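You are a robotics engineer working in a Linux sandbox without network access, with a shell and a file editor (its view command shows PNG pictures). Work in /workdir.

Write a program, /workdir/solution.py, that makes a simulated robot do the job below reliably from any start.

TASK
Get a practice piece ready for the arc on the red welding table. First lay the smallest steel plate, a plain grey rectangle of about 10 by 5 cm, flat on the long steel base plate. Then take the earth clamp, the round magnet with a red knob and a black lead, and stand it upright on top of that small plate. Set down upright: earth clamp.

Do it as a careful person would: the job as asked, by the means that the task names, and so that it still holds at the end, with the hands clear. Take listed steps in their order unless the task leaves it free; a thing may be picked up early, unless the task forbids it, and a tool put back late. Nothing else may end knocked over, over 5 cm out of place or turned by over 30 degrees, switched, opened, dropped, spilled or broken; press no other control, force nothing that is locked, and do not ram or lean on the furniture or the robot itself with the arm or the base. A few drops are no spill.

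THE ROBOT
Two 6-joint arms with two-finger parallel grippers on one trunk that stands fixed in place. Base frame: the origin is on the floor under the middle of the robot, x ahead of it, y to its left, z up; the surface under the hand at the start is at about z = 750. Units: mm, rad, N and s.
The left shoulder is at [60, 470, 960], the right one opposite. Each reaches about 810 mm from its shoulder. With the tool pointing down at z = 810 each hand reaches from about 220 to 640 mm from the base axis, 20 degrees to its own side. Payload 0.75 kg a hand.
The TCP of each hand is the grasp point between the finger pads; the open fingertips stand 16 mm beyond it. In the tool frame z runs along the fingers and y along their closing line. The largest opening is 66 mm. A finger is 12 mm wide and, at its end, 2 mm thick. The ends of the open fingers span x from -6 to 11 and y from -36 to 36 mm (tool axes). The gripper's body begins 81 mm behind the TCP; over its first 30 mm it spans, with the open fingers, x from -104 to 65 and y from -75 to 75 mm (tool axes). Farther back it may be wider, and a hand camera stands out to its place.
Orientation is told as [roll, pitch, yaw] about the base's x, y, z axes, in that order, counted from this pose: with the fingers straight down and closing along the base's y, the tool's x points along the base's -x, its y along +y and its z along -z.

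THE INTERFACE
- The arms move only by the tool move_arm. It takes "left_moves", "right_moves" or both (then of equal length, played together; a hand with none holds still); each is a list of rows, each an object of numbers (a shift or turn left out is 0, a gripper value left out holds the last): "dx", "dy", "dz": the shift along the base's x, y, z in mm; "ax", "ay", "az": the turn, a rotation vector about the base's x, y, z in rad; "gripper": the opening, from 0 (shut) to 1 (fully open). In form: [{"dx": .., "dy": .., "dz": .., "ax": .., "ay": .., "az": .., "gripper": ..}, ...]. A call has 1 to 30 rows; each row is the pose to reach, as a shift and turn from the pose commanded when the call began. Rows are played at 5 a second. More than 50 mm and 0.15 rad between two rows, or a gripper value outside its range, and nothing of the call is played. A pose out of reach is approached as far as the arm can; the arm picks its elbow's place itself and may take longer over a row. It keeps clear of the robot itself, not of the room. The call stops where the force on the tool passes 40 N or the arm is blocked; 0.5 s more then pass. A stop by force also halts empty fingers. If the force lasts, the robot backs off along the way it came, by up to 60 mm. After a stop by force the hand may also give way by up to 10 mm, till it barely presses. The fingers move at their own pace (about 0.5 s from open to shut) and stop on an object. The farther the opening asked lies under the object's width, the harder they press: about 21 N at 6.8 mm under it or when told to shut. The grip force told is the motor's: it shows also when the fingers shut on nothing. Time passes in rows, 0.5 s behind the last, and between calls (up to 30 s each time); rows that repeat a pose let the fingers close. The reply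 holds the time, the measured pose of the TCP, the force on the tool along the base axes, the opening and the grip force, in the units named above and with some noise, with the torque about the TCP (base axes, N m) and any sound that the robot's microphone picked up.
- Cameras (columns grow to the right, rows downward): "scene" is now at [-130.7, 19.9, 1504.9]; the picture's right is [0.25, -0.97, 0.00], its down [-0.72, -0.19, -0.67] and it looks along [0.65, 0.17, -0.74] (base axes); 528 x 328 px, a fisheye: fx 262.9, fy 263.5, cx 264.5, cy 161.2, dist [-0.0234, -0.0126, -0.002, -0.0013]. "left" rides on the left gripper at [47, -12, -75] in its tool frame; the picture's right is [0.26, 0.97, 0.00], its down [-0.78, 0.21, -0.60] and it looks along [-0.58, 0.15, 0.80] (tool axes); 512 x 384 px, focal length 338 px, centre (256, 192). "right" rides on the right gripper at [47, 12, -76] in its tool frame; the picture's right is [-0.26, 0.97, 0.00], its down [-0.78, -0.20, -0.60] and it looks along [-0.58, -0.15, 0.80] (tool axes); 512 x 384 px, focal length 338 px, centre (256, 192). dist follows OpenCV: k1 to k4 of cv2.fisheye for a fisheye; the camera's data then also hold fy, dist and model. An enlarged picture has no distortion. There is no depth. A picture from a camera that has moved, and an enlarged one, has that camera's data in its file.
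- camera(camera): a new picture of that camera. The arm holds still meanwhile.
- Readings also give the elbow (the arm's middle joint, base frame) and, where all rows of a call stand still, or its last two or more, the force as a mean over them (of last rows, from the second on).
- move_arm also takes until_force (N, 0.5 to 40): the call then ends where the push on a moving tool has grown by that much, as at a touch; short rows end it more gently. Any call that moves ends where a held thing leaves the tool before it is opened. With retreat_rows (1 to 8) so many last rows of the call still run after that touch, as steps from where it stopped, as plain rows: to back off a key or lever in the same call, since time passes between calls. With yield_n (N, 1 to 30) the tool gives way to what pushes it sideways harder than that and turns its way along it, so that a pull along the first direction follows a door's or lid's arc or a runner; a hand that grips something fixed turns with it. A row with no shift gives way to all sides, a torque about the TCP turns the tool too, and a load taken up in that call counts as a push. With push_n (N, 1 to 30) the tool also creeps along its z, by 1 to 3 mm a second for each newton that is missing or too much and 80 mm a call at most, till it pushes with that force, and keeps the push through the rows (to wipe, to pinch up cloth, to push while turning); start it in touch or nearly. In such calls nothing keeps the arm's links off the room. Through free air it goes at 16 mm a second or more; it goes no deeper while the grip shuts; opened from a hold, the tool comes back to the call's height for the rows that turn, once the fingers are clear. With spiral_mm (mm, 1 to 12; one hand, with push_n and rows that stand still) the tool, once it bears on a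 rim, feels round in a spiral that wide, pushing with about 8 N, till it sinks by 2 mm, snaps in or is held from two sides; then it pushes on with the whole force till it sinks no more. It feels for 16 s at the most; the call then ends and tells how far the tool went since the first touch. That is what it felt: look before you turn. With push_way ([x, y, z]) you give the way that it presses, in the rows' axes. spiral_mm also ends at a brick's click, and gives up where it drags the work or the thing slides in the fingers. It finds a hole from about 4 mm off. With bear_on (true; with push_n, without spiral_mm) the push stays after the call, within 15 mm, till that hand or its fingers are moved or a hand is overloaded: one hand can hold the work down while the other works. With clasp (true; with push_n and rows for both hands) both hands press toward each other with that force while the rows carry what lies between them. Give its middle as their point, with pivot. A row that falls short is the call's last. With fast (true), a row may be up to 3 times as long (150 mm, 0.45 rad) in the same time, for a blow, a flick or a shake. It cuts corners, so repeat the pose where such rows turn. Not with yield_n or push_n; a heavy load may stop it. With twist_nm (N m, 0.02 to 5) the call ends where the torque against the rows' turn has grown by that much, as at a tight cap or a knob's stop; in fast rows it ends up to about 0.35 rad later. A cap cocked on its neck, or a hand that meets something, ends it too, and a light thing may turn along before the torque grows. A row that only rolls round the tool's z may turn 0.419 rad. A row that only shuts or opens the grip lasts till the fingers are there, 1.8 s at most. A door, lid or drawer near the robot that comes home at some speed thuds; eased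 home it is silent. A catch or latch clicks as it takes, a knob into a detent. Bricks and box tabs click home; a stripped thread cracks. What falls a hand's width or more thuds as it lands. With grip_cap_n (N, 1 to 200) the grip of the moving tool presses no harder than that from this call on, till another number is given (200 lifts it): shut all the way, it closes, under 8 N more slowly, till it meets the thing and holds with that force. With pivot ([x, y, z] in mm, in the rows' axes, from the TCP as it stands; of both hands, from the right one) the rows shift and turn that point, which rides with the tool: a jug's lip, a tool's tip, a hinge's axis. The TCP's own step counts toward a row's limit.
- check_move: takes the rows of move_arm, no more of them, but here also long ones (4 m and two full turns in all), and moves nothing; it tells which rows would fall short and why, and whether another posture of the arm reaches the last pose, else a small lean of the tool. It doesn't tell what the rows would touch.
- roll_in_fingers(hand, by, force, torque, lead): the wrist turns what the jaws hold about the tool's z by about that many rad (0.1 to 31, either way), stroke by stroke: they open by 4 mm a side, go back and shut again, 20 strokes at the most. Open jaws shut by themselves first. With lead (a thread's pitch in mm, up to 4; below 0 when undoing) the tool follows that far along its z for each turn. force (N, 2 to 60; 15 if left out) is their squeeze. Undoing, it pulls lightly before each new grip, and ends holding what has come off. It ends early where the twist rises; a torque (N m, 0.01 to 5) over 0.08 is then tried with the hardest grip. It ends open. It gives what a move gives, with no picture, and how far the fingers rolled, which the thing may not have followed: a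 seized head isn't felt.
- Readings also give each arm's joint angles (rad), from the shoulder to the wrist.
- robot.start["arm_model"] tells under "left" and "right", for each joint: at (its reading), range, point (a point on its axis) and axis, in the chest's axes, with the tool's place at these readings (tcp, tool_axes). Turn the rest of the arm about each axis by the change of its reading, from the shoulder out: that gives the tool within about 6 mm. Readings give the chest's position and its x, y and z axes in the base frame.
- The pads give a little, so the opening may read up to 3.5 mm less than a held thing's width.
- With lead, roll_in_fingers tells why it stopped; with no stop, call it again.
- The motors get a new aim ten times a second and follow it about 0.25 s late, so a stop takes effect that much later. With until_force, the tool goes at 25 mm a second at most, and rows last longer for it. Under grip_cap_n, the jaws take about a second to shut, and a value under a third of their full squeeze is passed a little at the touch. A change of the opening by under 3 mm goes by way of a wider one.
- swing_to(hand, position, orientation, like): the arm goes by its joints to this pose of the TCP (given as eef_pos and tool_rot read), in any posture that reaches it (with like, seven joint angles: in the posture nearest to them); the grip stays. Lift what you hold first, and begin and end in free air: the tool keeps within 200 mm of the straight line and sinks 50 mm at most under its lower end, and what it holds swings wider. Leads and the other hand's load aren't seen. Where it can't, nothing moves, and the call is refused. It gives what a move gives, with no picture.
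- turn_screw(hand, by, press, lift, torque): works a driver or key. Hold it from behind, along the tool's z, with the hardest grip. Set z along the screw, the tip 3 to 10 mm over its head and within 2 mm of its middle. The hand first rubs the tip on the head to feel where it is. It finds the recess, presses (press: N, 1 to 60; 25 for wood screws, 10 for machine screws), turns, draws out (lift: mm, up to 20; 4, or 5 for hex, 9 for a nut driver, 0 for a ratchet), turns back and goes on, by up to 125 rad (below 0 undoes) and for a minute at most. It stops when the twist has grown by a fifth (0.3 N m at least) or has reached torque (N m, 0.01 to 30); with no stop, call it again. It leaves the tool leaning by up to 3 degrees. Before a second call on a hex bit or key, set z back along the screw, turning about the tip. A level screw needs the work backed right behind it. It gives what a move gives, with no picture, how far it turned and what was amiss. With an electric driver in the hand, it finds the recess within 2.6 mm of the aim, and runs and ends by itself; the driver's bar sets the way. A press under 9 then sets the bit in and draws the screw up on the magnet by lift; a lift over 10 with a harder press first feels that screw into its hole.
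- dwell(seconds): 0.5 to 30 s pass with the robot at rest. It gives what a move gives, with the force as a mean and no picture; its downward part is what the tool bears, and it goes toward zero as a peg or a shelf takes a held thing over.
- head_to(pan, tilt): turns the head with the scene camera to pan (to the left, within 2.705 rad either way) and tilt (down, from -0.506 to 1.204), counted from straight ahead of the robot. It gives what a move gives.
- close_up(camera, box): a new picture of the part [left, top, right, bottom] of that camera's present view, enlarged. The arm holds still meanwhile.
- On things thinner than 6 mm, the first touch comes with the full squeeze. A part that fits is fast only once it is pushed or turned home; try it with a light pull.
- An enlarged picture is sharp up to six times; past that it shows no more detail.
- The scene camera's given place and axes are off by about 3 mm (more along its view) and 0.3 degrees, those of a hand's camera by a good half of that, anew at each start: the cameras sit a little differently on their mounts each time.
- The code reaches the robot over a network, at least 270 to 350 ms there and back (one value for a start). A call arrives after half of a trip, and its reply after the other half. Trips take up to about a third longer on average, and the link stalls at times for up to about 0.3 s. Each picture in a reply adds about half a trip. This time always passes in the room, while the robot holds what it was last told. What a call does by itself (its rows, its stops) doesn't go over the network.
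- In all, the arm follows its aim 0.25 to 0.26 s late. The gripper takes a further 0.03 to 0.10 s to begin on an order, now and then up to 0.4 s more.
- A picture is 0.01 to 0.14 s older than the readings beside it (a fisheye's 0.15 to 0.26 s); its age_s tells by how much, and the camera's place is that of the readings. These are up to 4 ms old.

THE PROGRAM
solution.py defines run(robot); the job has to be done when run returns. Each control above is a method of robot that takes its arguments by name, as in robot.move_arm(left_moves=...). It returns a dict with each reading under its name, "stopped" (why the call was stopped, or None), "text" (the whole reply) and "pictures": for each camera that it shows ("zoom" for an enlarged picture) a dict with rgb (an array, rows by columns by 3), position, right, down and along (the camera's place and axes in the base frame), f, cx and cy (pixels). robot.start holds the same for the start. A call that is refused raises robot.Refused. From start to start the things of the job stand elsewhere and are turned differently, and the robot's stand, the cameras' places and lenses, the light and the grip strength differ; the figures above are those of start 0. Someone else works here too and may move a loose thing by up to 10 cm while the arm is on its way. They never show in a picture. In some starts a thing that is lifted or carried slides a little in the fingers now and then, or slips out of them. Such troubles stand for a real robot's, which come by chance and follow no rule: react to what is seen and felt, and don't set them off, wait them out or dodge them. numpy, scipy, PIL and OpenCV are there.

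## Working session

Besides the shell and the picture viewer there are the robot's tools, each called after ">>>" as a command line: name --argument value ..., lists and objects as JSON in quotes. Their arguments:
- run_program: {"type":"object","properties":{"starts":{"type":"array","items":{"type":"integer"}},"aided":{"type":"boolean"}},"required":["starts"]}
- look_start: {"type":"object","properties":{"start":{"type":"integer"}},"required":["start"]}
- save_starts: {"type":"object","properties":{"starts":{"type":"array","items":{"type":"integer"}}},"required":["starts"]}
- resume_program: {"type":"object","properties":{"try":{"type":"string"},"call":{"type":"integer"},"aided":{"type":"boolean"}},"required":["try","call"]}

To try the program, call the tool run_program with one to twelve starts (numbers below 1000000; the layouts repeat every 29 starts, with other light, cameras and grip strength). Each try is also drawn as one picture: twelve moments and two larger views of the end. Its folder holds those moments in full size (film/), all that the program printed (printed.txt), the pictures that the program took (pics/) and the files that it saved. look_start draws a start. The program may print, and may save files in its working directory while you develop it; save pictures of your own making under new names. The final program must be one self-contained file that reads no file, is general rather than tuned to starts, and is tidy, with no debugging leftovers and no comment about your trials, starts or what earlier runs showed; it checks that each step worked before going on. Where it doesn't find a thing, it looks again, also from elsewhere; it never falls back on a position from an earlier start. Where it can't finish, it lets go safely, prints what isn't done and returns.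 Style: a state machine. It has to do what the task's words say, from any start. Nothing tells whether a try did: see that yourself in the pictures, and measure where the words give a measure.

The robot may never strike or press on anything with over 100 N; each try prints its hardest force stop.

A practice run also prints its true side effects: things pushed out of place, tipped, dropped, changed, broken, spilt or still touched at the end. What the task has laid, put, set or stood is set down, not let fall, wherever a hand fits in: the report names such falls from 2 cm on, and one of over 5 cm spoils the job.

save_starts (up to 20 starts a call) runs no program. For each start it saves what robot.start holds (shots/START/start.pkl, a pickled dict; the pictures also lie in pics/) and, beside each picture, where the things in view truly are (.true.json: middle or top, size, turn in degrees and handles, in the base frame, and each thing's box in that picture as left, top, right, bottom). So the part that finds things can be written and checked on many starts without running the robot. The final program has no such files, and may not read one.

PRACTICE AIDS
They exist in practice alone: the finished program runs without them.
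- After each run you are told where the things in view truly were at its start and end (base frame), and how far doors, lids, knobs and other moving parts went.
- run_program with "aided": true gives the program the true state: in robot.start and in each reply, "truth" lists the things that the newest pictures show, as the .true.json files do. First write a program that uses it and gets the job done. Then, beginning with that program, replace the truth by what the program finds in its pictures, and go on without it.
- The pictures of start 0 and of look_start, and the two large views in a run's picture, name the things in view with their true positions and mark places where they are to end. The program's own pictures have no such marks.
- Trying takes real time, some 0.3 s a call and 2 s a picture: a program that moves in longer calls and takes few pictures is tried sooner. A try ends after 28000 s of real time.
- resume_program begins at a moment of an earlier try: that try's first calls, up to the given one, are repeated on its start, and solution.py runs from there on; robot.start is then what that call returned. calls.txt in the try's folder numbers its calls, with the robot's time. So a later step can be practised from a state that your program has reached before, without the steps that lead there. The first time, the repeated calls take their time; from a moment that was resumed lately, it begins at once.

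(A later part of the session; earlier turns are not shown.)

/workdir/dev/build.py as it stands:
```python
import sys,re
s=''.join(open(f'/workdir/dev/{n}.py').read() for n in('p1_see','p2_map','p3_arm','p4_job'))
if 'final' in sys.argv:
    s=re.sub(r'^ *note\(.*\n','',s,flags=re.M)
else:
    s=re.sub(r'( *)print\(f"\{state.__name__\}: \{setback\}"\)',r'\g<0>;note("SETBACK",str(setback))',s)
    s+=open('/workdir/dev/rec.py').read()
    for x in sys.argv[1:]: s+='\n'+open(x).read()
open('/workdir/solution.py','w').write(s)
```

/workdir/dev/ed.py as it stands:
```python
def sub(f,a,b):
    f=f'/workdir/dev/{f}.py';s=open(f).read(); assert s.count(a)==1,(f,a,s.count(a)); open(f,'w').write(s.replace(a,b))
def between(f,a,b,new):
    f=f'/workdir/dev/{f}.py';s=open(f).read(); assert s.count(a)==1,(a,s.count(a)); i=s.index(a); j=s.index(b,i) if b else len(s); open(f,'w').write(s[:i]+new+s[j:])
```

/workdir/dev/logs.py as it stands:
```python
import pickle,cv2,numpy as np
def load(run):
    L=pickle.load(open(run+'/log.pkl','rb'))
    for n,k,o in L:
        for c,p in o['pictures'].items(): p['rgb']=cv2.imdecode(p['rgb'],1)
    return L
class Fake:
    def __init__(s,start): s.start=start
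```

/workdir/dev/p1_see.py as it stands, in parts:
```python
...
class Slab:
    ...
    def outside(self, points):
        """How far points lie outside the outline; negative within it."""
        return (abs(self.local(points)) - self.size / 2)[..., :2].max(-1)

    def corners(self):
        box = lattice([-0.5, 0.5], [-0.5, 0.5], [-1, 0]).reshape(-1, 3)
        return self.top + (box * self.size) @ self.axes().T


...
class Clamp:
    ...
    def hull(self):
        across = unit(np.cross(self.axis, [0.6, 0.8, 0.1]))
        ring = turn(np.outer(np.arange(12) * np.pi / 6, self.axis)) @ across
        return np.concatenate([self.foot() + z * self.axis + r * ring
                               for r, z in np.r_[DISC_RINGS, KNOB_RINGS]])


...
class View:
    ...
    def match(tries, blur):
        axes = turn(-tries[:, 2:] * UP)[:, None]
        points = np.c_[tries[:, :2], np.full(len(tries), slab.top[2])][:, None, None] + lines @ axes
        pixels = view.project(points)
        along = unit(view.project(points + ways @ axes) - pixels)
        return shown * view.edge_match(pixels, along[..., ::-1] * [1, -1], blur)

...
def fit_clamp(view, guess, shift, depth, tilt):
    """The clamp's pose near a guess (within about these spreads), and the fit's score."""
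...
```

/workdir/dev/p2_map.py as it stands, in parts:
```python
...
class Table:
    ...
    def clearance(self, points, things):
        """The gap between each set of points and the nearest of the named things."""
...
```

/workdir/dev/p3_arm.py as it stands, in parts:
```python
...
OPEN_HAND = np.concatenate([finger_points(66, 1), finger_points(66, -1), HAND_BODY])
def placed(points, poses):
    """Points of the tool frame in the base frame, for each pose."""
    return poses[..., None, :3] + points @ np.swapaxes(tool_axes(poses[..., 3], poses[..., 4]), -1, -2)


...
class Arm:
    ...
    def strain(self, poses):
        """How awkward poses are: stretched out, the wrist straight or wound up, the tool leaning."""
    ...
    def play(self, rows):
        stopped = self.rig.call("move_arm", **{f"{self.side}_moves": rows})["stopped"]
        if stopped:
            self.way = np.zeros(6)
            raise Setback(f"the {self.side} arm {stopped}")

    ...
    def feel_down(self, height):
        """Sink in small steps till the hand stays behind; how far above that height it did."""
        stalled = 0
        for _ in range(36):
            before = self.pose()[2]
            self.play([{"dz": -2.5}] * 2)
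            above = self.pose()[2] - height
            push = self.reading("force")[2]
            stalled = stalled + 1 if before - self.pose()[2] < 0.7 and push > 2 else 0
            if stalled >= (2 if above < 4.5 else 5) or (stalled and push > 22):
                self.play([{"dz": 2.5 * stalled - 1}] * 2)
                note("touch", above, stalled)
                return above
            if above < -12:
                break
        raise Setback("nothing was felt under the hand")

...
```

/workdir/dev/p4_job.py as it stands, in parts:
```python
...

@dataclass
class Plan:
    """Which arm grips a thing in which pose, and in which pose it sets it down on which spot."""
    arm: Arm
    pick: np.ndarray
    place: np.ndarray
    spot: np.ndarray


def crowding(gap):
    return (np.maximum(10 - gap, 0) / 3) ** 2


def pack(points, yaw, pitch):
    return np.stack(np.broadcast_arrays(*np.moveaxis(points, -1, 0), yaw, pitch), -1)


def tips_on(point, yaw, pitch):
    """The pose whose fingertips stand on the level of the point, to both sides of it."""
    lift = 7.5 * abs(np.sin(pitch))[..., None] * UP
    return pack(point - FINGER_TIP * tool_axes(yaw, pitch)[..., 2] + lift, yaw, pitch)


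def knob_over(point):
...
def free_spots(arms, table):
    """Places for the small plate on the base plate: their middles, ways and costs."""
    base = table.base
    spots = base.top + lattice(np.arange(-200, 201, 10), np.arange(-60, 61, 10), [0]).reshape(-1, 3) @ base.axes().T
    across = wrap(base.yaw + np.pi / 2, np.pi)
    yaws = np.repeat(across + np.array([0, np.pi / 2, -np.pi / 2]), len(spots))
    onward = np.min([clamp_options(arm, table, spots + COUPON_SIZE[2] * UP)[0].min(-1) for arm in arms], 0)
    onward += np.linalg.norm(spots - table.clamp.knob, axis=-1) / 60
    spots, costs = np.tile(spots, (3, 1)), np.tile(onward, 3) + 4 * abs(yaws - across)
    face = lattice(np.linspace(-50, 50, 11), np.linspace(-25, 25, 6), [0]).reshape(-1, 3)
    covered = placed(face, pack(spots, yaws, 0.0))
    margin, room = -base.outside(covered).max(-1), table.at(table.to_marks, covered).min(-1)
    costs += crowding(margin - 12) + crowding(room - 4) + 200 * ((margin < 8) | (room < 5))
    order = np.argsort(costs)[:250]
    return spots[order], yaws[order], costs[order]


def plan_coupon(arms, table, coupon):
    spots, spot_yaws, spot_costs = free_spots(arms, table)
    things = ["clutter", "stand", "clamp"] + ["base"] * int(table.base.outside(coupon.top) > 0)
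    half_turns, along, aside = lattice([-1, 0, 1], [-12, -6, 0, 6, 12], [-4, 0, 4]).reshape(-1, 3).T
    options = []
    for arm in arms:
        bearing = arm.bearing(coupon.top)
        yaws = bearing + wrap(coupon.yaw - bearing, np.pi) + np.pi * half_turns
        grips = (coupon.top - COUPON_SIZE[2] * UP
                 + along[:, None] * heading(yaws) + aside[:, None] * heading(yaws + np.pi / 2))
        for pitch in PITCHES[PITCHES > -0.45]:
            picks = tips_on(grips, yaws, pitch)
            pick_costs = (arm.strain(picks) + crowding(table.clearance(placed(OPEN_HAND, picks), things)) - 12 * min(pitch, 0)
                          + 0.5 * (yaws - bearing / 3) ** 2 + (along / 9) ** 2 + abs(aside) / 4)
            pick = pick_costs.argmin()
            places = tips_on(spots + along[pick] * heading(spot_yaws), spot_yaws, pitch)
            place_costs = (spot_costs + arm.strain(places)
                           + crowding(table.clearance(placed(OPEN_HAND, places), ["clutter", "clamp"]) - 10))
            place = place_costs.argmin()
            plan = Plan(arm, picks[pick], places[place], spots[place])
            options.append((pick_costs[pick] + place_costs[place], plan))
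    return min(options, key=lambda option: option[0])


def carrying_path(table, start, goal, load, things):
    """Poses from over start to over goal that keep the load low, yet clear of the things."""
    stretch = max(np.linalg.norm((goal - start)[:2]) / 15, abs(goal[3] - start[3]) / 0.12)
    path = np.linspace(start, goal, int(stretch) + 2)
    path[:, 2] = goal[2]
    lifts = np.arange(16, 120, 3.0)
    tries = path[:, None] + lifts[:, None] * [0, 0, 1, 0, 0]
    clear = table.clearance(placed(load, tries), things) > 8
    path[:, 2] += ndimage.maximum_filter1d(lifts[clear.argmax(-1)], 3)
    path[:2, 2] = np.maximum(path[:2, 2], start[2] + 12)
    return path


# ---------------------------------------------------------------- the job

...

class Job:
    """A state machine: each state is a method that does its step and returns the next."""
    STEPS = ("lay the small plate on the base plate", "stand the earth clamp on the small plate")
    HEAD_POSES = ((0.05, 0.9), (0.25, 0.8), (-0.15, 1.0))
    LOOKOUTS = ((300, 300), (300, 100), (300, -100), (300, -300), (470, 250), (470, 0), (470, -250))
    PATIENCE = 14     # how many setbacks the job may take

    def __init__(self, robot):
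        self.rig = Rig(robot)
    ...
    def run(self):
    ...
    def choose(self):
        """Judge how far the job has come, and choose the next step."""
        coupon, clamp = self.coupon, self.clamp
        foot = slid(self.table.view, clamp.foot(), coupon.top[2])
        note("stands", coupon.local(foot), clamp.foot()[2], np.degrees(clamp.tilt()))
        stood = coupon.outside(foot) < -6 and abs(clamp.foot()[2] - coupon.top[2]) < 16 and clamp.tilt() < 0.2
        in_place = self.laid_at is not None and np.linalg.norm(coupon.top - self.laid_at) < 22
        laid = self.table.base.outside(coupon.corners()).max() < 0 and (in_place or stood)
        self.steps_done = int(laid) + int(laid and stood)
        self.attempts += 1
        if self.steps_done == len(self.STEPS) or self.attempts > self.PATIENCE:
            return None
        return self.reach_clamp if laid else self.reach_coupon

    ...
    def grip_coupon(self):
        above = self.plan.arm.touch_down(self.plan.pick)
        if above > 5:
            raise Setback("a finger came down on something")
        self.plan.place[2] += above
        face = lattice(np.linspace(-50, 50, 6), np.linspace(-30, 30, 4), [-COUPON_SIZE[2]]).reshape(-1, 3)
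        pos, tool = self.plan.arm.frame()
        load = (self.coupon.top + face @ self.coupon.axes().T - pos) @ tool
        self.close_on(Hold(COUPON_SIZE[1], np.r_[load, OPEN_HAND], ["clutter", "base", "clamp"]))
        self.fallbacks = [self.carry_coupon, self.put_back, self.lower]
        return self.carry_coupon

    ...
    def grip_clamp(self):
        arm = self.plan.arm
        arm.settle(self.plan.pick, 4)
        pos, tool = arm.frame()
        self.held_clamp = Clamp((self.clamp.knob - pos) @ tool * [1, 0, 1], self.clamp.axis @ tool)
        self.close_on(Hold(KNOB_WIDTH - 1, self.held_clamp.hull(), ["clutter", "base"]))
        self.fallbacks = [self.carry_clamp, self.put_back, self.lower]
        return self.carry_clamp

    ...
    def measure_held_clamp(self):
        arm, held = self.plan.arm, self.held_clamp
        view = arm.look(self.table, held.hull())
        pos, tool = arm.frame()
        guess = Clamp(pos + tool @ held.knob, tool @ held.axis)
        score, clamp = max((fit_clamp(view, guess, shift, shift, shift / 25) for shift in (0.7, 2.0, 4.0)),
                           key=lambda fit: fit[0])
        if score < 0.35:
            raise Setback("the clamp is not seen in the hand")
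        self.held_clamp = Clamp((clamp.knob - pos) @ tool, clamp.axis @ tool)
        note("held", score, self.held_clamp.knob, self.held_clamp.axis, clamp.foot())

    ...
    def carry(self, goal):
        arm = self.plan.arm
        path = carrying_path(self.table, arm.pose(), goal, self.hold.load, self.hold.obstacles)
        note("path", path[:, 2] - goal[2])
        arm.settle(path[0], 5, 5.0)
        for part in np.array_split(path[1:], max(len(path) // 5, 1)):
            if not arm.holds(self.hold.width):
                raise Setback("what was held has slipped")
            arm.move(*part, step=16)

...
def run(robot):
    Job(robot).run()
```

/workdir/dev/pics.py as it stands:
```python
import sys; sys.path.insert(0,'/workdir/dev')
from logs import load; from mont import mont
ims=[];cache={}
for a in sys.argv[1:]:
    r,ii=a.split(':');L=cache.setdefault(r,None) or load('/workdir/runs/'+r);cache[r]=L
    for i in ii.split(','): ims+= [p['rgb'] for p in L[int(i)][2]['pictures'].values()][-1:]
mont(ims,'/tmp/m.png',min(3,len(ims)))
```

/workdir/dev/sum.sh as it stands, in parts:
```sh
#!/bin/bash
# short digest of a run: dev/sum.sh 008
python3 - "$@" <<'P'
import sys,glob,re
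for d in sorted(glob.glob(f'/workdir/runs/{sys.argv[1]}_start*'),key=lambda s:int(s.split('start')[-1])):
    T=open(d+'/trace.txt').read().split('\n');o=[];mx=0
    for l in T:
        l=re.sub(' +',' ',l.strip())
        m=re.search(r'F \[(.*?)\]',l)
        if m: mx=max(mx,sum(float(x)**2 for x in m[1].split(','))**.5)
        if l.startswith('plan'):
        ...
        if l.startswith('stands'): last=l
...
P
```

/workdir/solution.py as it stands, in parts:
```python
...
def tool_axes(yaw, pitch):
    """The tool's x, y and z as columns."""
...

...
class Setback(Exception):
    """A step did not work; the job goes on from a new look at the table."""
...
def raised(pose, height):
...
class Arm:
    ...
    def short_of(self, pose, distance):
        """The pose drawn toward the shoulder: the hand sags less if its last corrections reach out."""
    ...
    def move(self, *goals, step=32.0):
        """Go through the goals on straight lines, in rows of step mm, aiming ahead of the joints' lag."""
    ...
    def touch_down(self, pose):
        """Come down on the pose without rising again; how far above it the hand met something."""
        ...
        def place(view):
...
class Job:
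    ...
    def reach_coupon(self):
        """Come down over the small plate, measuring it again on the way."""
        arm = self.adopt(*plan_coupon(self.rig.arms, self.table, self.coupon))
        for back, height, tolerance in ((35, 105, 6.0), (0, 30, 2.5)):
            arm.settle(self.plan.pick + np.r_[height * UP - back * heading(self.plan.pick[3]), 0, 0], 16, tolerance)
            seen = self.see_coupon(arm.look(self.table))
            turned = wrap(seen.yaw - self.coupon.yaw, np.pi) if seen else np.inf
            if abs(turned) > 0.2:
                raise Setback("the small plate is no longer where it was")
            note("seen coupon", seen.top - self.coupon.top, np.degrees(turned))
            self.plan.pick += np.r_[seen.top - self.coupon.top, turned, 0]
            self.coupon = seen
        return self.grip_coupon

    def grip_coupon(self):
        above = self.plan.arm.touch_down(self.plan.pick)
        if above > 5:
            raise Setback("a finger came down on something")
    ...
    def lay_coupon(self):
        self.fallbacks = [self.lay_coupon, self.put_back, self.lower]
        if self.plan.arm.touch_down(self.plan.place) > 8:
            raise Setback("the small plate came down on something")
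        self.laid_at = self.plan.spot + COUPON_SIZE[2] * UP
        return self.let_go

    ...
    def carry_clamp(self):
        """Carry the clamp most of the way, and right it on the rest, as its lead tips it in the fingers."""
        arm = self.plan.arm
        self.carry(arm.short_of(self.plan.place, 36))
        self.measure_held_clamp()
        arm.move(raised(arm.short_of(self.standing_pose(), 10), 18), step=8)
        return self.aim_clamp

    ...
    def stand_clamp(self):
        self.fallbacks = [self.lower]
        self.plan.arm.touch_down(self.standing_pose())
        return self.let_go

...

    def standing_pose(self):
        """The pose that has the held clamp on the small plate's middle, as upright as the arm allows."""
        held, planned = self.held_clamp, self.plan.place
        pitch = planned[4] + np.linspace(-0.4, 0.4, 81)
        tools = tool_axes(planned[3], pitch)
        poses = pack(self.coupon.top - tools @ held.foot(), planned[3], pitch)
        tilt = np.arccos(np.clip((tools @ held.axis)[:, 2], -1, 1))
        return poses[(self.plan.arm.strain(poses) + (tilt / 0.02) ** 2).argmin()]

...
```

```bash
cd /workdir; python3 - <<'P'
exec(open('/workdir/dev/ed.py').read())
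sub('p4_job','crowding(margin - 12)','crowding(margin - 20)')
between('p4_job','def carrying_path','# ---------------------------------------------------------------- the job','''@dataclass
class Hold:
    """What is in the hand: its width, its outline in the tool frame, and how it must be carried."""
    width: float
    load: np.ndarray
    obstacles: list
    least_lift: float


def carrying_path(table, start, goal, hold):
    """Poses from over start to over goal, low yet clear; ahead first, so that a lead sweeps nothing."""
    stretch = max(np.linalg.norm((goal - start)[:2]) / 15, abs(goal[3] - start[3]) / 0.12)
    shares = np.linspace(0, 1, int(stretch) + 2)[:, None] ** [1, 1.4, 0, 1, 1]
    path = start + shares * (goal - start)
    lifts = np.arange(hold.least_lift, 120, 3.0)
    tries = path[:, None] + lifts[:, None] * [0, 0, 1, 0, 0]
    clear = table.clearance(placed(hold.load, tries), hold.obstacles) > 8
    path[:, 2] += ndimage.maximum_filter1d(lifts[clear.argmax(-1)], 3)
    path[:2, 2] = np.maximum(path[:2, 2], start[2] + 12)
    return path


''')
between('p4_job','''@dataclass
class Hold:
    """What is in the hand: its width, its outline in the tool frame, and what it''','class Job','')
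sub('p4_job','''["clutter", "base", "clamp"]))''','''["clutter", "base", "clamp"], 16))''')
sub('p4_job','''self.held_clamp.hull(), ["clutter", "base"]))''','''self.held_clamp.hull(), ["clutter", "base"], 26))''')
sub('p4_job','goal, self.hold.load, self.hold.obstacles)','goal, self.hold)')
sub('p4_job','''        laid = self.table.base.outside(coupon.corners()).max() < 0 and (in_place or stood)
        self.steps_done = int(laid) + int(laid and stood)
        self.attempts += 1
        if self.steps_done == len(self.STEPS) or self.attempts > self.PATIENCE:
''','''        overhang = self.table.base.outside(coupon.corners()).max()
        laid = overhang < 10 if stood else overhang < 0 and in_place
        self.steps_done = int(laid) + int(laid and stood)
        self.attempts += 1
        if stood or self.attempts > self.PATIENCE:
''')
sub('p3_arm','''(stalled and push > 22):
                self.play([{"dz": 2.5 * stalled - 1}] * 2)''','''(stalled and push > 18):
                self.play([{"dz": 2.5 * stalled + 3}] * 2)''')
sub('p4_job','''        score, clamp = max((fit_clamp(view, guess, shift, shift, shift / 25) for shift in (0.7, 2.0, 4.0)),
                           key=lambda fit: fit[0])
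''','''        fits = [fit_clamp(view, guess, shift, shift, shift / 25) for shift in (0.7, 2.0, 4.0)]
        score, clamp = max(fits, key=lambda fit: fit[0] - np.linalg.norm(fit[1].knob - guess.knob) / 150)
''')
sub('p4_job','''            pick_costs = (arm.strain(picks) + crowding(table.clearance(placed(OPEN_HAND, picks), things)) - 12 * min(pitch, 0)
                          + 0.5 *''','''            pick_costs = (arm.strain(picks) + crowding(table.clearance(placed(OPEN_HAND, picks), things))
                          - 12 * min(pitch, 0) + 0.5 *''')
P
grep -n "stood = " -A3 dev/p4_job.py; sed -n '/#7[0-9] /p;/held/p' runs/009_start27/trace.txt | cut -c1-150 | tail -20;  sed -n '/state aim_clamp/,/let_go/p' runs/009_start27/trace.txt | cut -c1-150|grep -v "sides\|parts"
```

```text
219:        stood = coupon.outside(foot) < -6 and abs(clamp.foot()[2] - coupon.top[2]) < 16 and clamp.tilt() < 0.2
220-        in_place = self.laid_at is not None and np.linalg.norm(coupon.top - self.laid_at) < 22
221-        overhang = self.table.base.outside(coupon.corners()).max()
222-        laid = overhang < 10 if stood else overhang < 0 and in_place
#70 t=111.6 l n=7 [518.91 164.59 832.3 -0.23 -0.31] F [-10.4, 6.6, -3.0] w 29.2  
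#71 camera left 
    held 0.51 [ 1.21 0.25 -2.11] [-0.22 -0.04 -0.97] [522.93 163.89 786.5 ]
#72 t=115.2 l n=5 [544.06 147.73 835.97 -0.22 -0.24] F [-22.6, 15.4, -1.1] w 29.2  
#73 camera left 
    held 0.52 [-3.46 0.71 2.09] [-0.36 -0.02 -0.93] [544. 148.91 788.44]
#74 close_up scene 
#75 t=119.2 l n=3 [543.01 152.76 811.87 -0.22 -0.32] F [22.5, -15.4, -8.9] w 29.2  
#76 t=120.4 l n=2 [542.81 152.9 812.16 -0.22 -0.33] F [13.8, -9.8, -8.3] w 29.2  
#77 t=121.6 l n=2 [543.36 152.4 811.79 -0.22 -0.33] F [18.2, -12.7, -8.1] w 29.2  
#78 t=122.8 l n=2 [543.42 152.21 812.17 -0.22 -0.34] F [16.7, -11.2, -7.0] w 29.2  
#79 t=123.9 l n=2 [543.83 151.3 812.32 -0.22 -0.34] F [14.5, -10.3, -4.4] w 29.2  
    state aim_clamp
#73 camera left 
    reg [ 0.1 -0.08 0.09] [ 1.5 -0.41 0.33] 0.6 [-0.52 1.13 -2.28 0.14 4.19 -1.71]
    held 0.52 [-3.46 0.71 2.09] [-0.36 -0.02 -0.93] [544. 148.91 788.44]
#74 close_up scene 
    under [0.63 0.63 0.63]
    coupon under clamp [0.05 1.11 0. ]
    state stand_clamp
#75 t=119.2 l n=3 [543.01 152.76 811.87 -0.22 -0.32] F [22.5, -15.4, -8.9] w 29.2  
#76 t=120.4 l n=2 [542.81 152.9 812.16 -0.22 -0.33] F [13.8, -9.8, -8.3] w 29.2  
#77 t=121.6 l n=2 [543.36 152.4 811.79 -0.22 -0.33] F [18.2, -12.7, -8.1] w 29.2  
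#78 t=122.8 l n=2 [543.42 152.21 812.17 -0.22 -0.34] F [16.7, -11.2, -7.0] w 29.2  
#79 t=123.9 l n=2 [543.83 151.3 812.32 -0.22 -0.34] F [14.5, -10.3, -4.4] w 29.2  
#80 t=125.2 l n=2 [543.97 151.21 812.31 -0.22 -0.34] F [10.5, -8.0, -4.6] w 29.2  
#81 t=126.3 l n=2 [544.53 150.93 811.95 -0.22 -0.35] F [12.4, -7.8, -3.0] w 29.2  
#82 t=127.5 l n=2 [544.85 149.99 811.88 -0.22 -0.35] F [9.4, -7.4, -1.2] w 29.2  
#83 t=128.7 l n=2 [545.4 149.3 811.31 -0.22 -0.35] F [11.3, -8.7, -0.1] w 29.2  
#84 t=129.9 l n=2 [545.54 149.31 811.2 -0.22 -0.36] F [6.0, -4.6, 1.8] w 29.2  
#85 t=131.1 l n=2 [546.15 149.01 811.06 -0.22 -0.36] F [9.3, -7.3, 2.9] w 29.2  
#86 t=132.3 l n=2 [546.72 148.64 811.01 -0.22 -0.36] F [7.2, -5.4, 5.4] w 29.2  
#87 t=133.5 l n=2 [546.72 148.64 811.01 -0.22 -0.36] F [6.8, -4.7, -0.1] w 29.2  
    touch -0.72 2.
    state let_go
```

```bash
cd /workdir; python3 - <<'P'
exec(open('/workdir/dev/ed.py').read())
sub('p4_job','''        arm.move(raised(arm.short_of(self.standing_pose(), 10), 18), step=8)
''','''        self.plan.place = self.standing_pose(0.4)
        arm.move(raised(arm.short_of(self.plan.place, 10), 20), step=8)
''')
sub('p4_job','''        self.coupon = seen
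        return self.stand_clamp
''','''        self.coupon = seen
        self.plan.place = self.standing_pose(0.03)
        if (tool_axes(*self.plan.place[3:]) @ self.held_clamp.axis)[2] < np.cos(0.14):
            raise Setback("the clamp has tipped in the fingers")
        return self.stand_clamp
''')
sub('p4_job','touch_down(self.standing_pose())','touch_down(self.plan.place)')
sub('p4_job','''    def standing_pose(self):
        """The pose that has the held clamp on the small plate's middle, as upright as the arm allows."""
        held, planned = self.held_clamp, self.plan.place
        pitch = planned[4] + np.linspace(-0.4, 0.4, 81)
''','''    def standing_pose(self, leeway):
        """The pose that has the held clamp on the small plate's middle, as upright as the leeway allows."""
        held, planned = self.held_clamp, self.plan.place
        pitch = planned[4] + np.linspace(-leeway, leeway, 81)
''')
P
python3 dev/build.py; python3 -c "import ast;ast.parse(open('solution.py').read())"
```

```text
(no output)
```

>>> run_program --starts '[102,1001,1002,1003,1004,1005,1006,1007,1008,1009,1010,1011]'

```text
start 102: the program ran to its end; ended at 146 s after 88 calls; force stops 0; side effects: none; picture: runs/010_start102/film.png
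truly, at the start (base frame, mm): steel coupon middle [365.0, 163.0, 753.0], turned 76.0 degrees; steel base plate middle [567.0, 9.0, 754.0], turned -90.0 degrees; magnetic earth clamp middle [359.0, 9.0, 808.0], turned -90.0 degrees; gas nozzle middle [523.0, 321.0, 762.0], turned -40.0 degrees; sanding block middle [351.0, 0.0, 765.0], turned -90.0 degrees; torch trigger middle [696.0, 351.0, 766.0], slid to -0.0 (shut 0.0, open 5.0); thin test plate middle [602.0, -98.0, 769.0], turned -95.0 degrees; welding torch middle [676.0, 340.0, 765.0], turned -40.0 degrees; thick test plate middle [598.0, -103.0, 762.0], turned -87.0 degrees; welded test plate middle [618.0, -105.0, 774.0], turned -52.0 degrees
truly, at the end (base frame, mm): steel coupon middle [555.0, 190.0, 761.0], turned 179.0 degrees; steel base plate middle [567.0, 9.0, 754.0], turned -90.0 degrees; magnetic earth clamp middle [567.0, 194.0, 792.0], turned -69.0 degrees; gas nozzle middle [523.0, 321.0, 762.0], turned -40.0 degrees
truly, parts that move: torch trigger slides from 0 (shut) to 5 (open) mm: -0 at the start, -0 to -0 on the way, -0 at the end
Done.

start 1001: the program ran to its end; ended at 150 s after 89 calls; force stops 0; side effects: none; picture: runs/010_start1001/film.png
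truly, at the start (base frame, mm): steel coupon middle [365.0, 163.0, 753.0], turned 76.0 degrees; steel base plate middle [567.0, 9.0, 754.0], turned -90.0 degrees; magnetic earth clamp middle [359.0, 9.0, 808.0], turned -90.0 degrees; gas nozzle middle [523.0, 321.0, 762.0], turned -40.0 degrees; sanding block middle [351.0, 0.0, 765.0], turned -90.0 degrees; torch trigger middle [696.0, 351.0, 766.0], slid to -0.0 (shut 0.0, open 5.0); welding torch middle [676.0, 340.0, 765.0], turned -40.0 degrees; thin test plate middle [602.0, -98.0, 769.0], turned -95.0 degrees; thick test plate middle [598.0, -103.0, 762.0], turned -87.0 degrees; welded test plate middle [618.0, -105.0, 774.0], turned -52.0 degrees
truly, at the end (base frame, mm): steel coupon middle [560.0, 186.0, 761.0], turned 180.0 degrees; steel base plate middle [567.0, 9.0, 754.0], turned -90.0 degrees; magnetic earth clamp middle [574.0, 192.0, 792.0], turned -69.0 degrees; gas nozzle middle [523.0, 321.0, 762.0], turned -40.0 degrees
truly, parts that move: torch trigger slides from 0 (shut) to 5 (open) mm: -0 at the start, -0 to -0 on the way, -0 at the end
Done.

start 1002: the program ran to its end; ended at 142 s after 88 calls; force stops 0; side effects: none; picture: runs/010_start1002/film.png
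truly, at the start (base frame, mm): steel coupon middle [298.0, 113.0, 753.0], turned 76.0 degrees; steel base plate middle [567.0, -141.0, 754.0], turned -90.0 degrees; magnetic earth clamp middle [359.0, -141.0, 808.0], turned -90.0 degrees; gas nozzle middle [523.0, 171.0, 762.0], turned -40.0 degrees; sanding block middle [351.0, -150.0, 765.0], turned -90.0 degrees; torch trigger middle [696.0, 201.0, 766.0], slid to -0.0 (shut 0.0, open 5.0); thin test plate middle [602.0, -248.0, 769.0], turned -95.0 degrees; thick test plate middle [598.0, -253.0, 762.0], turned -87.0 degrees; welded test plate middle [618.0, -255.0, 774.0], turned -52.0 degrees; welding torch middle [676.0, 190.0, 765.0], turned -40.0 degrees
truly, at the end (base frame, mm): steel coupon middle [564.0, -54.0, 761.0], turned 1.0 degrees; steel base plate middle [567.0, -141.0, 754.0], turned -90.0 degrees; magnetic earth clamp middle [573.0, -53.0, 792.0], turned -69.0 degrees; sanding block middle [351.0, -150.0, 765.0], turned -90.0 degrees; thick test plate middle [598.0, -253.0, 762.0], turned -87.0 degrees; gas nozzle middle [523.0, 171.0, 762.0], turned -40.0 degrees; thin test plate middle [602.0, -248.0, 769.0], turned -95.0 degrees; welded test plate middle [618.0, -255.0, 774.0], turned -52.0 degrees
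truly, parts that move: torch trigger slides from 0 (shut) to 5 (open) mm: -0 at the start, -0 to -0 on the way, -0 at the end
Done.

start 1003: the program ran to its end; ended at 138 s after 84 calls; force stops 0; side effects: none; picture: runs/010_start1003/film.png
truly, at the start (base frame, mm): steel coupon middle [239.0, 254.0, 753.0], turned 44.0 degrees; steel base plate middle [517.0, 9.0, 754.0], turned -90.0 degrees; magnetic earth clamp middle [309.0, 9.0, 808.0], turned -90.0 degrees; sanding block middle [301.0, 0.0, 765.0], turned -90.0 degrees; gas nozzle middle [473.0, 321.0, 762.0], turned -40.0 degrees; torch trigger middle [646.0, 351.0, 766.0], slid to -0.0 (shut 0.0, open 5.0); welding torch middle [626.0, 340.0, 765.0], turned -40.0 degrees; thin test plate middle [552.0, -98.0, 769.0], turned -95.0 degrees; thick test plate middle [548.0, -103.0, 762.0], turned -87.0 degrees; welded test plate middle [568.0, -105.0, 774.0], turned -52.0 degrees
truly, at the end (base frame, mm): steel coupon middle [507.0, 186.0, 761.0], turned 0.0 degrees; steel base plate middle [517.0, 9.0, 754.0], turned -90.0 degrees; magnetic earth clamp middle [517.0, 192.0, 792.0], turned -70.0 degrees; gas nozzle middle [473.0, 321.0, 762.0], turned -40.0 degrees; torch trigger middle [646.0, 351.0, 766.0], slid to -0.0 (shut 0.0, open 5.0); welding torch middle [626.0, 340.0, 765.0], turned -40.0 degrees; tacked steel tee middle [700.0, -450.0, 778.0], turned -90.0 degrees
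truly, parts that move: torch trigger slides from 0 (shut) to 5 (open) mm: -0 at the start, -0 to -0 on the way, -0 at the end
Done.

start 1004: the program ran to its end; ended at 143 s after 86 calls; force stops 0; side effects: none; picture: runs/010_start1004/film.png
truly, at the start (base frame, mm): steel coupon middle [249.0, 314.0, 753.0], turned 106.0 degrees; steel base plate middle [467.0, 59.0, 754.0], turned -90.0 degrees; magnetic earth clamp middle [259.0, 59.0, 808.0], turned -90.0 degrees; gas nozzle middle [423.0, 371.0, 762.0], turned -40.0 degrees; sanding block middle [251.0, 50.0, 765.0], turned -90.0 degrees; thin test plate middle [502.0, -48.0, 769.0], turned -95.0 degrees; thick test plate middle [498.0, -53.0, 762.0], turned -87.0 degrees; welded test plate middle [518.0, -55.0, 774.0], turned -52.0 degrees; torch trigger middle [596.0, 401.0, 766.0], slid to -0.0 (shut 0.0, open 5.0); welding torch middle [576.0, 390.0, 765.0], turned -40.0 degrees
truly, at the end (base frame, mm): steel coupon middle [464.0, 127.0, 761.0], turned -180.0 degrees; steel base plate middle [467.0, 59.0, 754.0], turned -90.0 degrees; magnetic earth clamp middle [479.0, 132.0, 792.0], turned -69.0 degrees; gas nozzle middle [423.0, 371.0, 762.0], turned -40.0 degrees; torch trigger middle [596.0, 401.0, 766.0], slid to -0.0 (shut 0.0, open 5.0); welding torch middle [576.0, 390.0, 765.0], turned -40.0 degrees; tacked steel tee middle [650.0, -400.0, 778.0], turned -90.0 degrees
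truly, parts that move: torch trigger slides from 0 (shut) to 5 (open) mm: -0 at the start, -0 to -0 on the way, -0 at the end
Done.

start 1005: the program ran to its end; ended at 335 s after 199 calls; force stops 0; side effects: none; picture: runs/010_start1005/film.png
truly, at the start (base frame, mm): steel coupon middle [353.0, 155.0, 753.0], turned 175.0 degrees; steel base plate middle [517.0, 59.0, 754.0], turned -90.0 degrees; magnetic earth clamp middle [309.0, 59.0, 808.0], turned -90.0 degrees; sanding block middle [301.0, 50.0, 765.0], turned -90.0 degrees; gas nozzle middle [473.0, 371.0, 762.0], turned -40.0 degrees; thin test plate middle [552.0, -48.0, 769.0], turned -95.0 degrees; thick test plate middle [548.0, -53.0, 762.0], turned -87.0 degrees; welded test plate middle [568.0, -55.0, 774.0], turned -52.0 degrees; torch trigger middle [646.0, 401.0, 766.0], slid to -0.0 (shut 0.0, open 5.0); welding torch middle [626.0, 390.0, 765.0], turned -40.0 degrees
truly, at the end (base frame, mm): steel coupon middle [491.0, 242.0, 761.0], turned -180.0 degrees; steel base plate middle [517.0, 59.0, 754.0], turned -90.0 degrees; magnetic earth clamp middle [503.0, 247.0, 792.0], turned -71.0 degrees; gas nozzle middle [473.0, 371.0, 762.0], turned -40.0 degrees; torch trigger middle [646.0, 401.0, 766.0], slid to -0.0 (shut 0.0, open 5.0); welding torch middle [626.0, 390.0, 765.0], turned -40.0 degrees
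truly, parts that move: torch trigger slides from 0 (shut) to 5 (open) mm: -0 at the start, -0 to -0 on the way, -0 at the end
reach_coupon: the small plate is no longer where it was
reach_coupon: the small plate is no longer where it was
reach_coupon: the small plate is no longer where it was
reach_coupon: the small plate is no longer where it was
reach_coupon: the small plate is no longer where it was
reach_coupon: the small plate is no longer where it was
reach_coupon: the small plate is no longer where it was
aim_clamp: the clamp has tipped in the fingers
aim_clamp: the clamp has tipped in the fingers
Done.

start 1006: the program ran to its end; ended at 140 s after 84 calls; force stops 0; side effects: none; picture: runs/010_start1006/film.png
truly, at the start (base frame, mm): steel coupon middle [364.0, 253.0, 753.0], turned -88.0 degrees; steel base plate middle [517.0, 59.0, 754.0], turned -90.0 degrees; magnetic earth clamp middle [309.0, 59.0, 808.0], turned -90.0 degrees; sanding block middle [301.0, 50.0, 765.0], turned -90.0 degrees; gas nozzle middle [473.0, 371.0, 762.0], turned -40.0 degrees; thin test plate middle [552.0, -48.0, 769.0], turned -95.0 degrees; thick test plate middle [548.0, -53.0, 762.0], turned -87.0 degrees; welded test plate middle [568.0, -55.0, 774.0], turned -52.0 degrees; torch trigger middle [646.0, 401.0, 766.0], slid to -0.0 (shut 0.0, open 5.0); welding torch middle [626.0, 390.0, 765.0], turned -40.0 degrees
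truly, at the end (base frame, mm): steel coupon middle [512.0, 239.0, 761.0], turned 0.0 degrees; steel base plate middle [517.0, 59.0, 754.0], turned -90.0 degrees; magnetic earth clamp middle [525.0, 243.0, 792.0], turned -71.0 degrees; gas nozzle middle [473.0, 371.0, 762.0], turned -40.0 degrees; torch trigger middle [646.0, 401.0, 766.0], slid to -0.0 (shut 0.0, open 5.0); welding torch middle [626.0, 390.0, 765.0], turned -40.0 degrees
truly, parts that move: torch trigger slides from 0 (shut) to 5 (open) mm: -0 at the start, -0 to -0 on the way, -0 at the end
Done.

start 1007: the program ran to its end; ended at 147 s after 90 calls; force stops 0; side effects: none; picture: runs/010_start1007/film.png
truly, at the start (base frame, mm): steel coupon middle [285.0, 175.0, 753.0], turned -147.0 degrees; steel base plate middle [467.0, 9.0, 754.0], turned -90.0 degrees; magnetic earth clamp middle [259.0, 9.0, 808.0], turned -90.0 degrees; gas nozzle middle [423.0, 321.0, 762.0], turned -40.0 degrees; torch trigger middle [596.0, 351.0, 766.0], slid to -0.0 (shut 0.0, open 5.0); welding torch middle [576.0, 340.0, 765.0], turned -40.0 degrees; sanding block middle [251.0, 0.0, 765.0], turned -90.0 degrees; thin test plate middle [502.0, -98.0, 769.0], turned -95.0 degrees; thick test plate middle [498.0, -103.0, 762.0], turned -87.0 degrees; welded test plate middle [518.0, -105.0, 774.0], turned -52.0 degrees
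truly, at the end (base frame, mm): steel coupon middle [460.0, 83.0, 761.0], turned 180.0 degrees; steel base plate middle [467.0, 9.0, 754.0], turned -90.0 degrees; magnetic earth clamp middle [473.0, 86.0, 792.0], turned -68.0 degrees; gas nozzle middle [423.0, 321.0, 762.0], turned -40.0 degrees; welding torch middle [576.0, 340.0, 765.0], turned -40.0 degrees; tacked steel tee middle [650.0, -450.0, 778.0], turned -90.0 degrees
truly, parts that move: torch trigger slides from 0 (shut) to 5 (open) mm: -0 at the start, -0 to -0 on the way, -0 at the end
Done.

start 1008: the program ran to its end; ended at 148 s after 94 calls; force stops 0; side effects: none; picture: runs/010_start1008/film.png
truly, at the start (base frame, mm): steel coupon middle [335.0, 175.0, 753.0], turned -108.0 degrees; steel base plate middle [567.0, 9.0, 754.0], turned -90.0 degrees; magnetic earth clamp middle [359.0, 9.0, 808.0], turned -90.0 degrees; sanding block middle [351.0, 0.0, 765.0], turned -90.0 degrees; thin test plate middle [602.0, -98.0, 769.0], turned -95.0 degrees; thick test plate middle [598.0, -103.0, 762.0], turned -87.0 degrees; welded test plate middle [618.0, -105.0, 774.0], turned -52.0 degrees; gas nozzle middle [523.0, 321.0, 762.0], turned -40.0 degrees; torch trigger middle [696.0, 351.0, 766.0], slid to -0.0 (shut 0.0, open 5.0)
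truly, at the end (base frame, mm): steel coupon middle [559.0, 185.0, 761.0], turned 180.0 degrees; steel base plate middle [567.0, 9.0, 754.0], turned -90.0 degrees; magnetic earth clamp middle [573.0, 190.0, 792.0], turned -71.0 degrees; gas nozzle middle [523.0, 321.0, 762.0], turned -40.0 degrees
truly, parts that move: torch trigger slides from 0 (shut) to 5 (open) mm: -0 at the start, -0 to -0 on the way, -0 at the end
Done.

start 1009: the program ran to its end; ended at 153 s after 91 calls; force stops 0; side effects: none; picture: runs/010_start1009/film.png
truly, at the start (base frame, mm): steel coupon middle [292.0, 155.0, 753.0], turned 84.0 degrees; steel base plate middle [517.0, 9.0, 754.0], turned -90.0 degrees; magnetic earth clamp middle [309.0, 9.0, 808.0], turned -90.0 degrees; sanding block middle [301.0, 0.0, 765.0], turned -90.0 degrees; gas nozzle middle [473.0, 321.0, 762.0], turned -40.0 degrees; torch trigger middle [646.0, 351.0, 766.0], slid to -0.0 (shut 0.0, open 5.0); thin test plate middle [552.0, -98.0, 769.0], turned -95.0 degrees; thick test plate middle [548.0, -103.0, 762.0], turned -87.0 degrees; welded test plate middle [568.0, -105.0, 774.0], turned -52.0 degrees; welding torch middle [626.0, 340.0, 765.0], turned -40.0 degrees
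truly, at the end (base frame, mm): steel coupon middle [513.0, 188.0, 761.0], turned 179.0 degrees; steel base plate middle [517.0, 9.0, 754.0], turned -90.0 degrees; magnetic earth clamp middle [525.0, 193.0, 792.0], turned -68.0 degrees; gas nozzle middle [473.0, 321.0, 762.0], turned -40.0 degrees; torch trigger middle [646.0, 351.0, 766.0], slid to -0.0 (shut 0.0, open 5.0); welding torch middle [626.0, 340.0, 765.0], turned -40.0 degrees; tacked steel tee middle [700.0, -450.0, 778.0], turned -90.0 degrees
truly, parts that move: torch trigger slides from 0 (shut) to 5 (open) mm: -0 at the start, -0 to -0 on the way, -0 at the end
Done.

start 1010: the program ran to its end; ended at 148 s after 94 calls; force stops 0; side effects: none; picture: runs/010_start1010/film.png
truly, at the start (base frame, mm): steel coupon middle [288.0, 203.0, 753.0], turned -72.0 degrees; steel base plate middle [517.0, 9.0, 754.0], turned -90.0 degrees; magnetic earth clamp middle [309.0, 9.0, 808.0], turned -90.0 degrees; gas nozzle middle [473.0, 321.0, 762.0], turned -40.0 degrees; sanding block middle [301.0, 0.0, 765.0], turned -90.0 degrees; thin test plate middle [552.0, -98.0, 769.0], turned -95.0 degrees; thick test plate middle [548.0, -103.0, 762.0], turned -87.0 degrees; torch trigger middle [646.0, 351.0, 766.0], slid to -0.0 (shut 0.0, open 5.0); welded test plate middle [568.0, -105.0, 774.0], turned -52.0 degrees; welding torch middle [626.0, 340.0, 765.0], turned -40.0 degrees
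truly, at the end (base frame, mm): steel coupon middle [505.0, 188.0, 761.0], turned 0.0 degrees; steel base plate middle [517.0, 9.0, 754.0], turned -90.0 degrees; magnetic earth clamp middle [519.0, 192.0, 792.0], turned -68.0 degrees; gas nozzle middle [473.0, 321.0, 762.0], turned -40.0 degrees; torch trigger middle [646.0, 351.0, 766.0], slid to -0.0 (shut 0.0, open 5.0); welding torch middle [626.0, 340.0, 765.0], turned -40.0 degrees
truly, parts that move: torch trigger slides from 0 (shut) to 5 (open) mm: -0 at the start, -0 to -0 on the way, -0 at the end
Done.

start 1011: the program ran to its end; ended at 141 s after 86 calls; force stops 0; side effects: none; picture: runs/010_start1011/film.png
truly, at the start (base frame, mm): steel coupon middle [337.0, 186.0, 753.0], turned -91.0 degrees; steel base plate middle [517.0, 59.0, 754.0], turned -90.0 degrees; magnetic earth clamp middle [309.0, 59.0, 808.0], turned -90.0 degrees; sanding block middle [301.0, 50.0, 765.0], turned -90.0 degrees; thin test plate middle [552.0, -48.0, 769.0], turned -95.0 degrees; thick test plate middle [548.0, -53.0, 762.0], turned -87.0 degrees; welded test plate middle [568.0, -55.0, 774.0], turned -52.0 degrees; gas nozzle middle [473.0, 371.0, 762.0], turned -40.0 degrees; torch trigger middle [646.0, 401.0, 766.0], slid to -0.0 (shut 0.0, open 5.0)
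truly, at the end (base frame, mm): steel coupon middle [506.0, 242.0, 761.0], turned 0.0 degrees; steel base plate middle [517.0, 59.0, 754.0], turned -90.0 degrees; magnetic earth clamp middle [519.0, 247.0, 792.0], turned -69.0 degrees; gas nozzle middle [473.0, 371.0, 762.0], turned -40.0 degrees; torch trigger middle [646.0, 401.0, 766.0], slid to -0.0 (shut 0.0, open 5.0); welding torch middle [626.0, 390.0, 765.0], turned -40.0 degrees
truly, parts that move: torch trigger slides from 0 (shut) to 5 (open) mm: -0 at the start, -0 to -0 on the way, -0 at the end
Done.
```

```bash
cd /workdir; dev/sum.sh 010; grep -v "clamp parts\|spot" runs/010_start1005/trace.txt | cut -c1-150 | sed -n 9,50p
```

```text
102 plan 16.05 left p-0.1 r.69 r.57 r.64 t0.34 r.35 t0.56 plan 3.15 left p-0.1 r.68 r.68 r.48 held0.62 r.57 held0.55 t-1.96 cpu 15.81 Fmax 30 stands [-0.92 -1.13 0. ] 759.86 2.8
1001 plan 13.14 left p-0.1 r.77 r.58 r.63 t-0.08 r.28 t0.4 plan 3.49 left p-0.2 r.67 r.67 r.49 held0.5 r.51 held0.45 t1.43 cpu 16.11 Fmax 28 stands [-0.21 0.94 0. ] 761.16 6.08
1002 plan 36.33 right p-0.4 r.76 r.48 r.56 t-2.21 r. t-0.23 plan 9.68 right p-0.5 r.48 r.49 r.54 held0.57 r.44 held0.59 t-3.21 cpu 13.67 Fmax 28 stands [-3.43 -2.27 0. ] 755.93 1.82
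1003 plan 8.09 left p0. r.66 r.56 r.54 t-0.67 r.17 t-1.57 plan 0. left p0. r.55 r.59 r.52 held0.54 r.51 held0.55 t3.42 cpu 15.67 Fmax 29 stands [-2.26 0.72 0. ] 764.79 2.28
1004 plan 6.13 left p0. r.75 r.66 r.7 t2.22 r.6 t0.72 plan 0. left p0. r.73 r.66 r.59 held0.59 r.6 held0.61 t1.24 cpu 15.98 Fmax 24 stands [-1.62 1.1 0. ] 758.65 1.44
1005 plan 9.09 left p0. r.75 r.69 !!the small plate is no longer whe plan 9.09 left p0. r.69 !!the small plate is no longer whe plan 9.08 left p0. r.63 !!the small plate is no longer whe plan 9.09 left p0. r.68 !!the small plate is no longer whe plan 9.08 left p0. r.6 !!the small plate is no longer whe plan 9.09 left p0. r.71 !!the small plate is no longer whe plan 9.09 left p0. r.59 !!the small plate is no longer whe plan 9.09 left p0. r.68 r.68 t0.64 r.41 t-0.26 plan 0. left p0. r.68 r.64 r.6 held0.58 r.55 held0.45 !!the clamp has tipped in the fing r.59 held0.59 r.55 held0.45 !!the clamp has tipped in the fing t-2.27 plan 0. left p0. r.69 r.64 r.62 held0.59 r.55 held0.57 t0.25 cpu 48.32 Fmax 24 stands [-1.55 -0.11 0. ] 760.44 4.04
1006 plan 6. left p0. r.75 r.61 r.76 t0.19 r.47 t0.95 plan 0. left p0. r.63 r.64 r.53 held0.55 r.52 held0.54 t0.14 cpu 16.35 Fmax 22 stands [-0.71 0.41 0. ] 762.68 1.5
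1007 plan 6.85 left p0. r.67 r.61 r.64 t0.34 r.19 t0.12 plan 2.13 left p-0.1 r.58 r.67 r.33 held0.61 r.38 held0.61 t1.79 cpu 16.8 Fmax 27 stands [ 0.4 -1.94 0. ] 768.38 3.9
1008 plan 13.38 left p-0.1 r.65 r.57 r.66 t-1.13 r.12 t3.25 plan 3.63 left p-0.2 r.64 r.64 r.41 held0.57 r.49 held0.51 t-0.44 cpu 16.43 Fmax 28 stands [-0.39 -0.26 0. ] 759.79 4.32
1009 plan 6.16 left p0. r.62 r.62 r.65 t-1.44 r.13 t-1.56 plan 0.02 left p0. r.62 r.59 r.48 held0.53 r.48 held0.56 t3.62 cpu 15.26 Fmax 27 stands [-0.46 0.29 0. ] 770.06 4.03
1010 plan 5.4 left p0. r.74 r.55 r.62 t-4.85 r.36 t-1.05 plan 0. left p0. r.63 r.56 r.53 held0.59 r.52 held0.58 t-0.09 cpu 15.09 Fmax 27 stands [ 0.59 -2.14 0. ] 760.76 4.43
1011 plan 6. left p0. r.68 r.6 r.47 t0.49 r.39 t-0.67 plan 0. left p0. r.6 r.64 r.52 held0.58 r.5 held0.57 t1.07 cpu 15.06 Fmax 26 stands [ 0.02 -0.42 0. ] 761.47 3.61
    sides [0.67 0.87 0.69 0.55]
#8 close_up scene 
#9 close_up scene 
    sides [0.84 0.83 0.66 0.77]
    found slab([513.19 63.39 758. ] 90.1) slab([351.43 159.05 756. ] 175.1) clamp([299.86 63.39 820.64] [ 0.02 -0.01 1. ])
    state choose
    stands [34.1 97.12 0. ] 773.65 1.3
    state reach_coupon
    plan 9.09 left [363.73 162.02 766. -0.09 0. ] [514.95 243.39 774.  0.  0. ]
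#10 t=15.2 l n=11 [364.1 162.8 925.5 -0.4 -0.01] F [-11.1, 12.9, -3.9] w 65.8  
#11 camera left 
    reg [-1.18 3.41 2.58] [-5.71 6.64 1.01] 0.75 [0. 0. 0. 0. 0. 0.]
#12 t=18.9 l n=4 [363.03 162.22 930.81 -0.09 -0. ] F [-9.1, 9.0, -1.7] w 65.8  
#13 t=21.0 l n=6 [327.49 167.12 871.18 -0.09 0. ] F [2.2, -3.2, 5.8] w 65.8  
#14 camera left 
    reg [ 0.08 -0.09 0.07] [ 0.43 -1.21 0.08] 0.69 [-1.61 -0.65 0.83 3.44 1.41 -0.18]
    sides [0. 0.61 0.68 0.63]
    sides [0. 0.62 0.68 0.63]
    sides [0. 0.61 0.68 0.63]
    sides [0. 0.62 0.68 0.63]
    sides [0.62 0.68 0.63]
    sides [0. 0.62 0.68 0.63]
    under [0.38 0.38 0.38]
    SETBACK the small plate is no longer where it was
    state recover
    state let_go
#15 t=24.2 l n=4 [327.6 166.19 870.48 -0.08 0. ] F [-0.8, -0.5, 6.2] w 65.8  
#16 t=26.0 l n=5 [327.34 165.31 914.82 -0.08 0.01] F [-0.1, 0.8, -9.6] w 65.8  
    state survey
#17 t=29.0 l n=11 [ 332.26 465.91 1008.38 0.  0. ] F [0.7, -0.8, -10.4] w 65.8  
#18 close_up scene 
    sides [0.67 0.87 0.68 0.56]
#19 close_up scene 
#20 close_up scene 
    sides [0.84 0.83 0.66 0.77]
    found slab([513.09 63.34 758. ] 90.0) slab([351.42 159.06 756. ] 175.1) clamp([299.84 63.38 820.71] [ 0.02 -0.01 1. ])
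    state choose
    stands [34.1 97.14 0. ] 773.72 1.35
    state reach_coupon
    plan 9.09 left [363.72 162.02 766. -0.09 0. ] [514.95 243.34 774.  0.  0. ]
#21 t=34.7 l n=11 [363.13 165.77 926.85 -0.08 -0.01] F [-11.1, 12.9, -2.4] w 65.8  
#22 t=36.7 l n=6 [327.84 166.37 871.89 -0.09 0. ] F [4.5, -4.1, 5.9] w 65.8  
```

```bash
cd /workdir; grep -n "held\|camera left" runs/010_start1005/trace.txt | tail -22 | cut -c1-120; python3 - <<'P'
import re
T=open('/workdir/runs/010_start1005/trace.txt').read().split('\n')
c=[];last=None
for l in T:
    m=re.match(r'#(\d+) camera left',l)
    if m: last=m[1]
    if 'held' in l: c.append(last)
import subprocess
subprocess.run(['python3','/workdir/dev/pics.py','010_start1005:14,'+','.join(c[:5])])
P
```

```text
165:#50 camera left 
199:#59 camera left 
233:#68 camera left 
267:#77 camera left 
279:#80 camera left 
310:#98 camera left 
348:#118 camera left 
355:#121 camera left 
371:#130 camera left 
376:    held 0.58 [ 0.56 1.28 -2.56] [ 0. -0. -1.] [456.16 262.63 792.34]
379:#132 camera left 
384:    held 0.45 [ 4.89 -4.48 0.45] [ 0.18 -0.18 -0.97] [483.47 252.49 792.51]
401:#137 camera left 
406:    held 0.59 [ 0.69 1.43 -2.94] [-0.01 -0. -1. ] [450.95 259.45 791.26]
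409:#139 camera left 
414:    held 0.45 [ 5.07 -4.76 0.02] [ 0.18 -0.17 -0.97] [483.22 251.42 790.83]
470:#167 camera left 
477:#170 camera left 
494:#180 camera left 
499:    held 0.59 [ 0.74 1.19 -1.26] [-0. -0. -1.] [455.57 261.68 791.43]
502:#182 camera left 
507:    held 0.57 [ 0.87 1.25 -1.22] [-0.01 -0. -1. ] [483.15 248.71 793.05]
```

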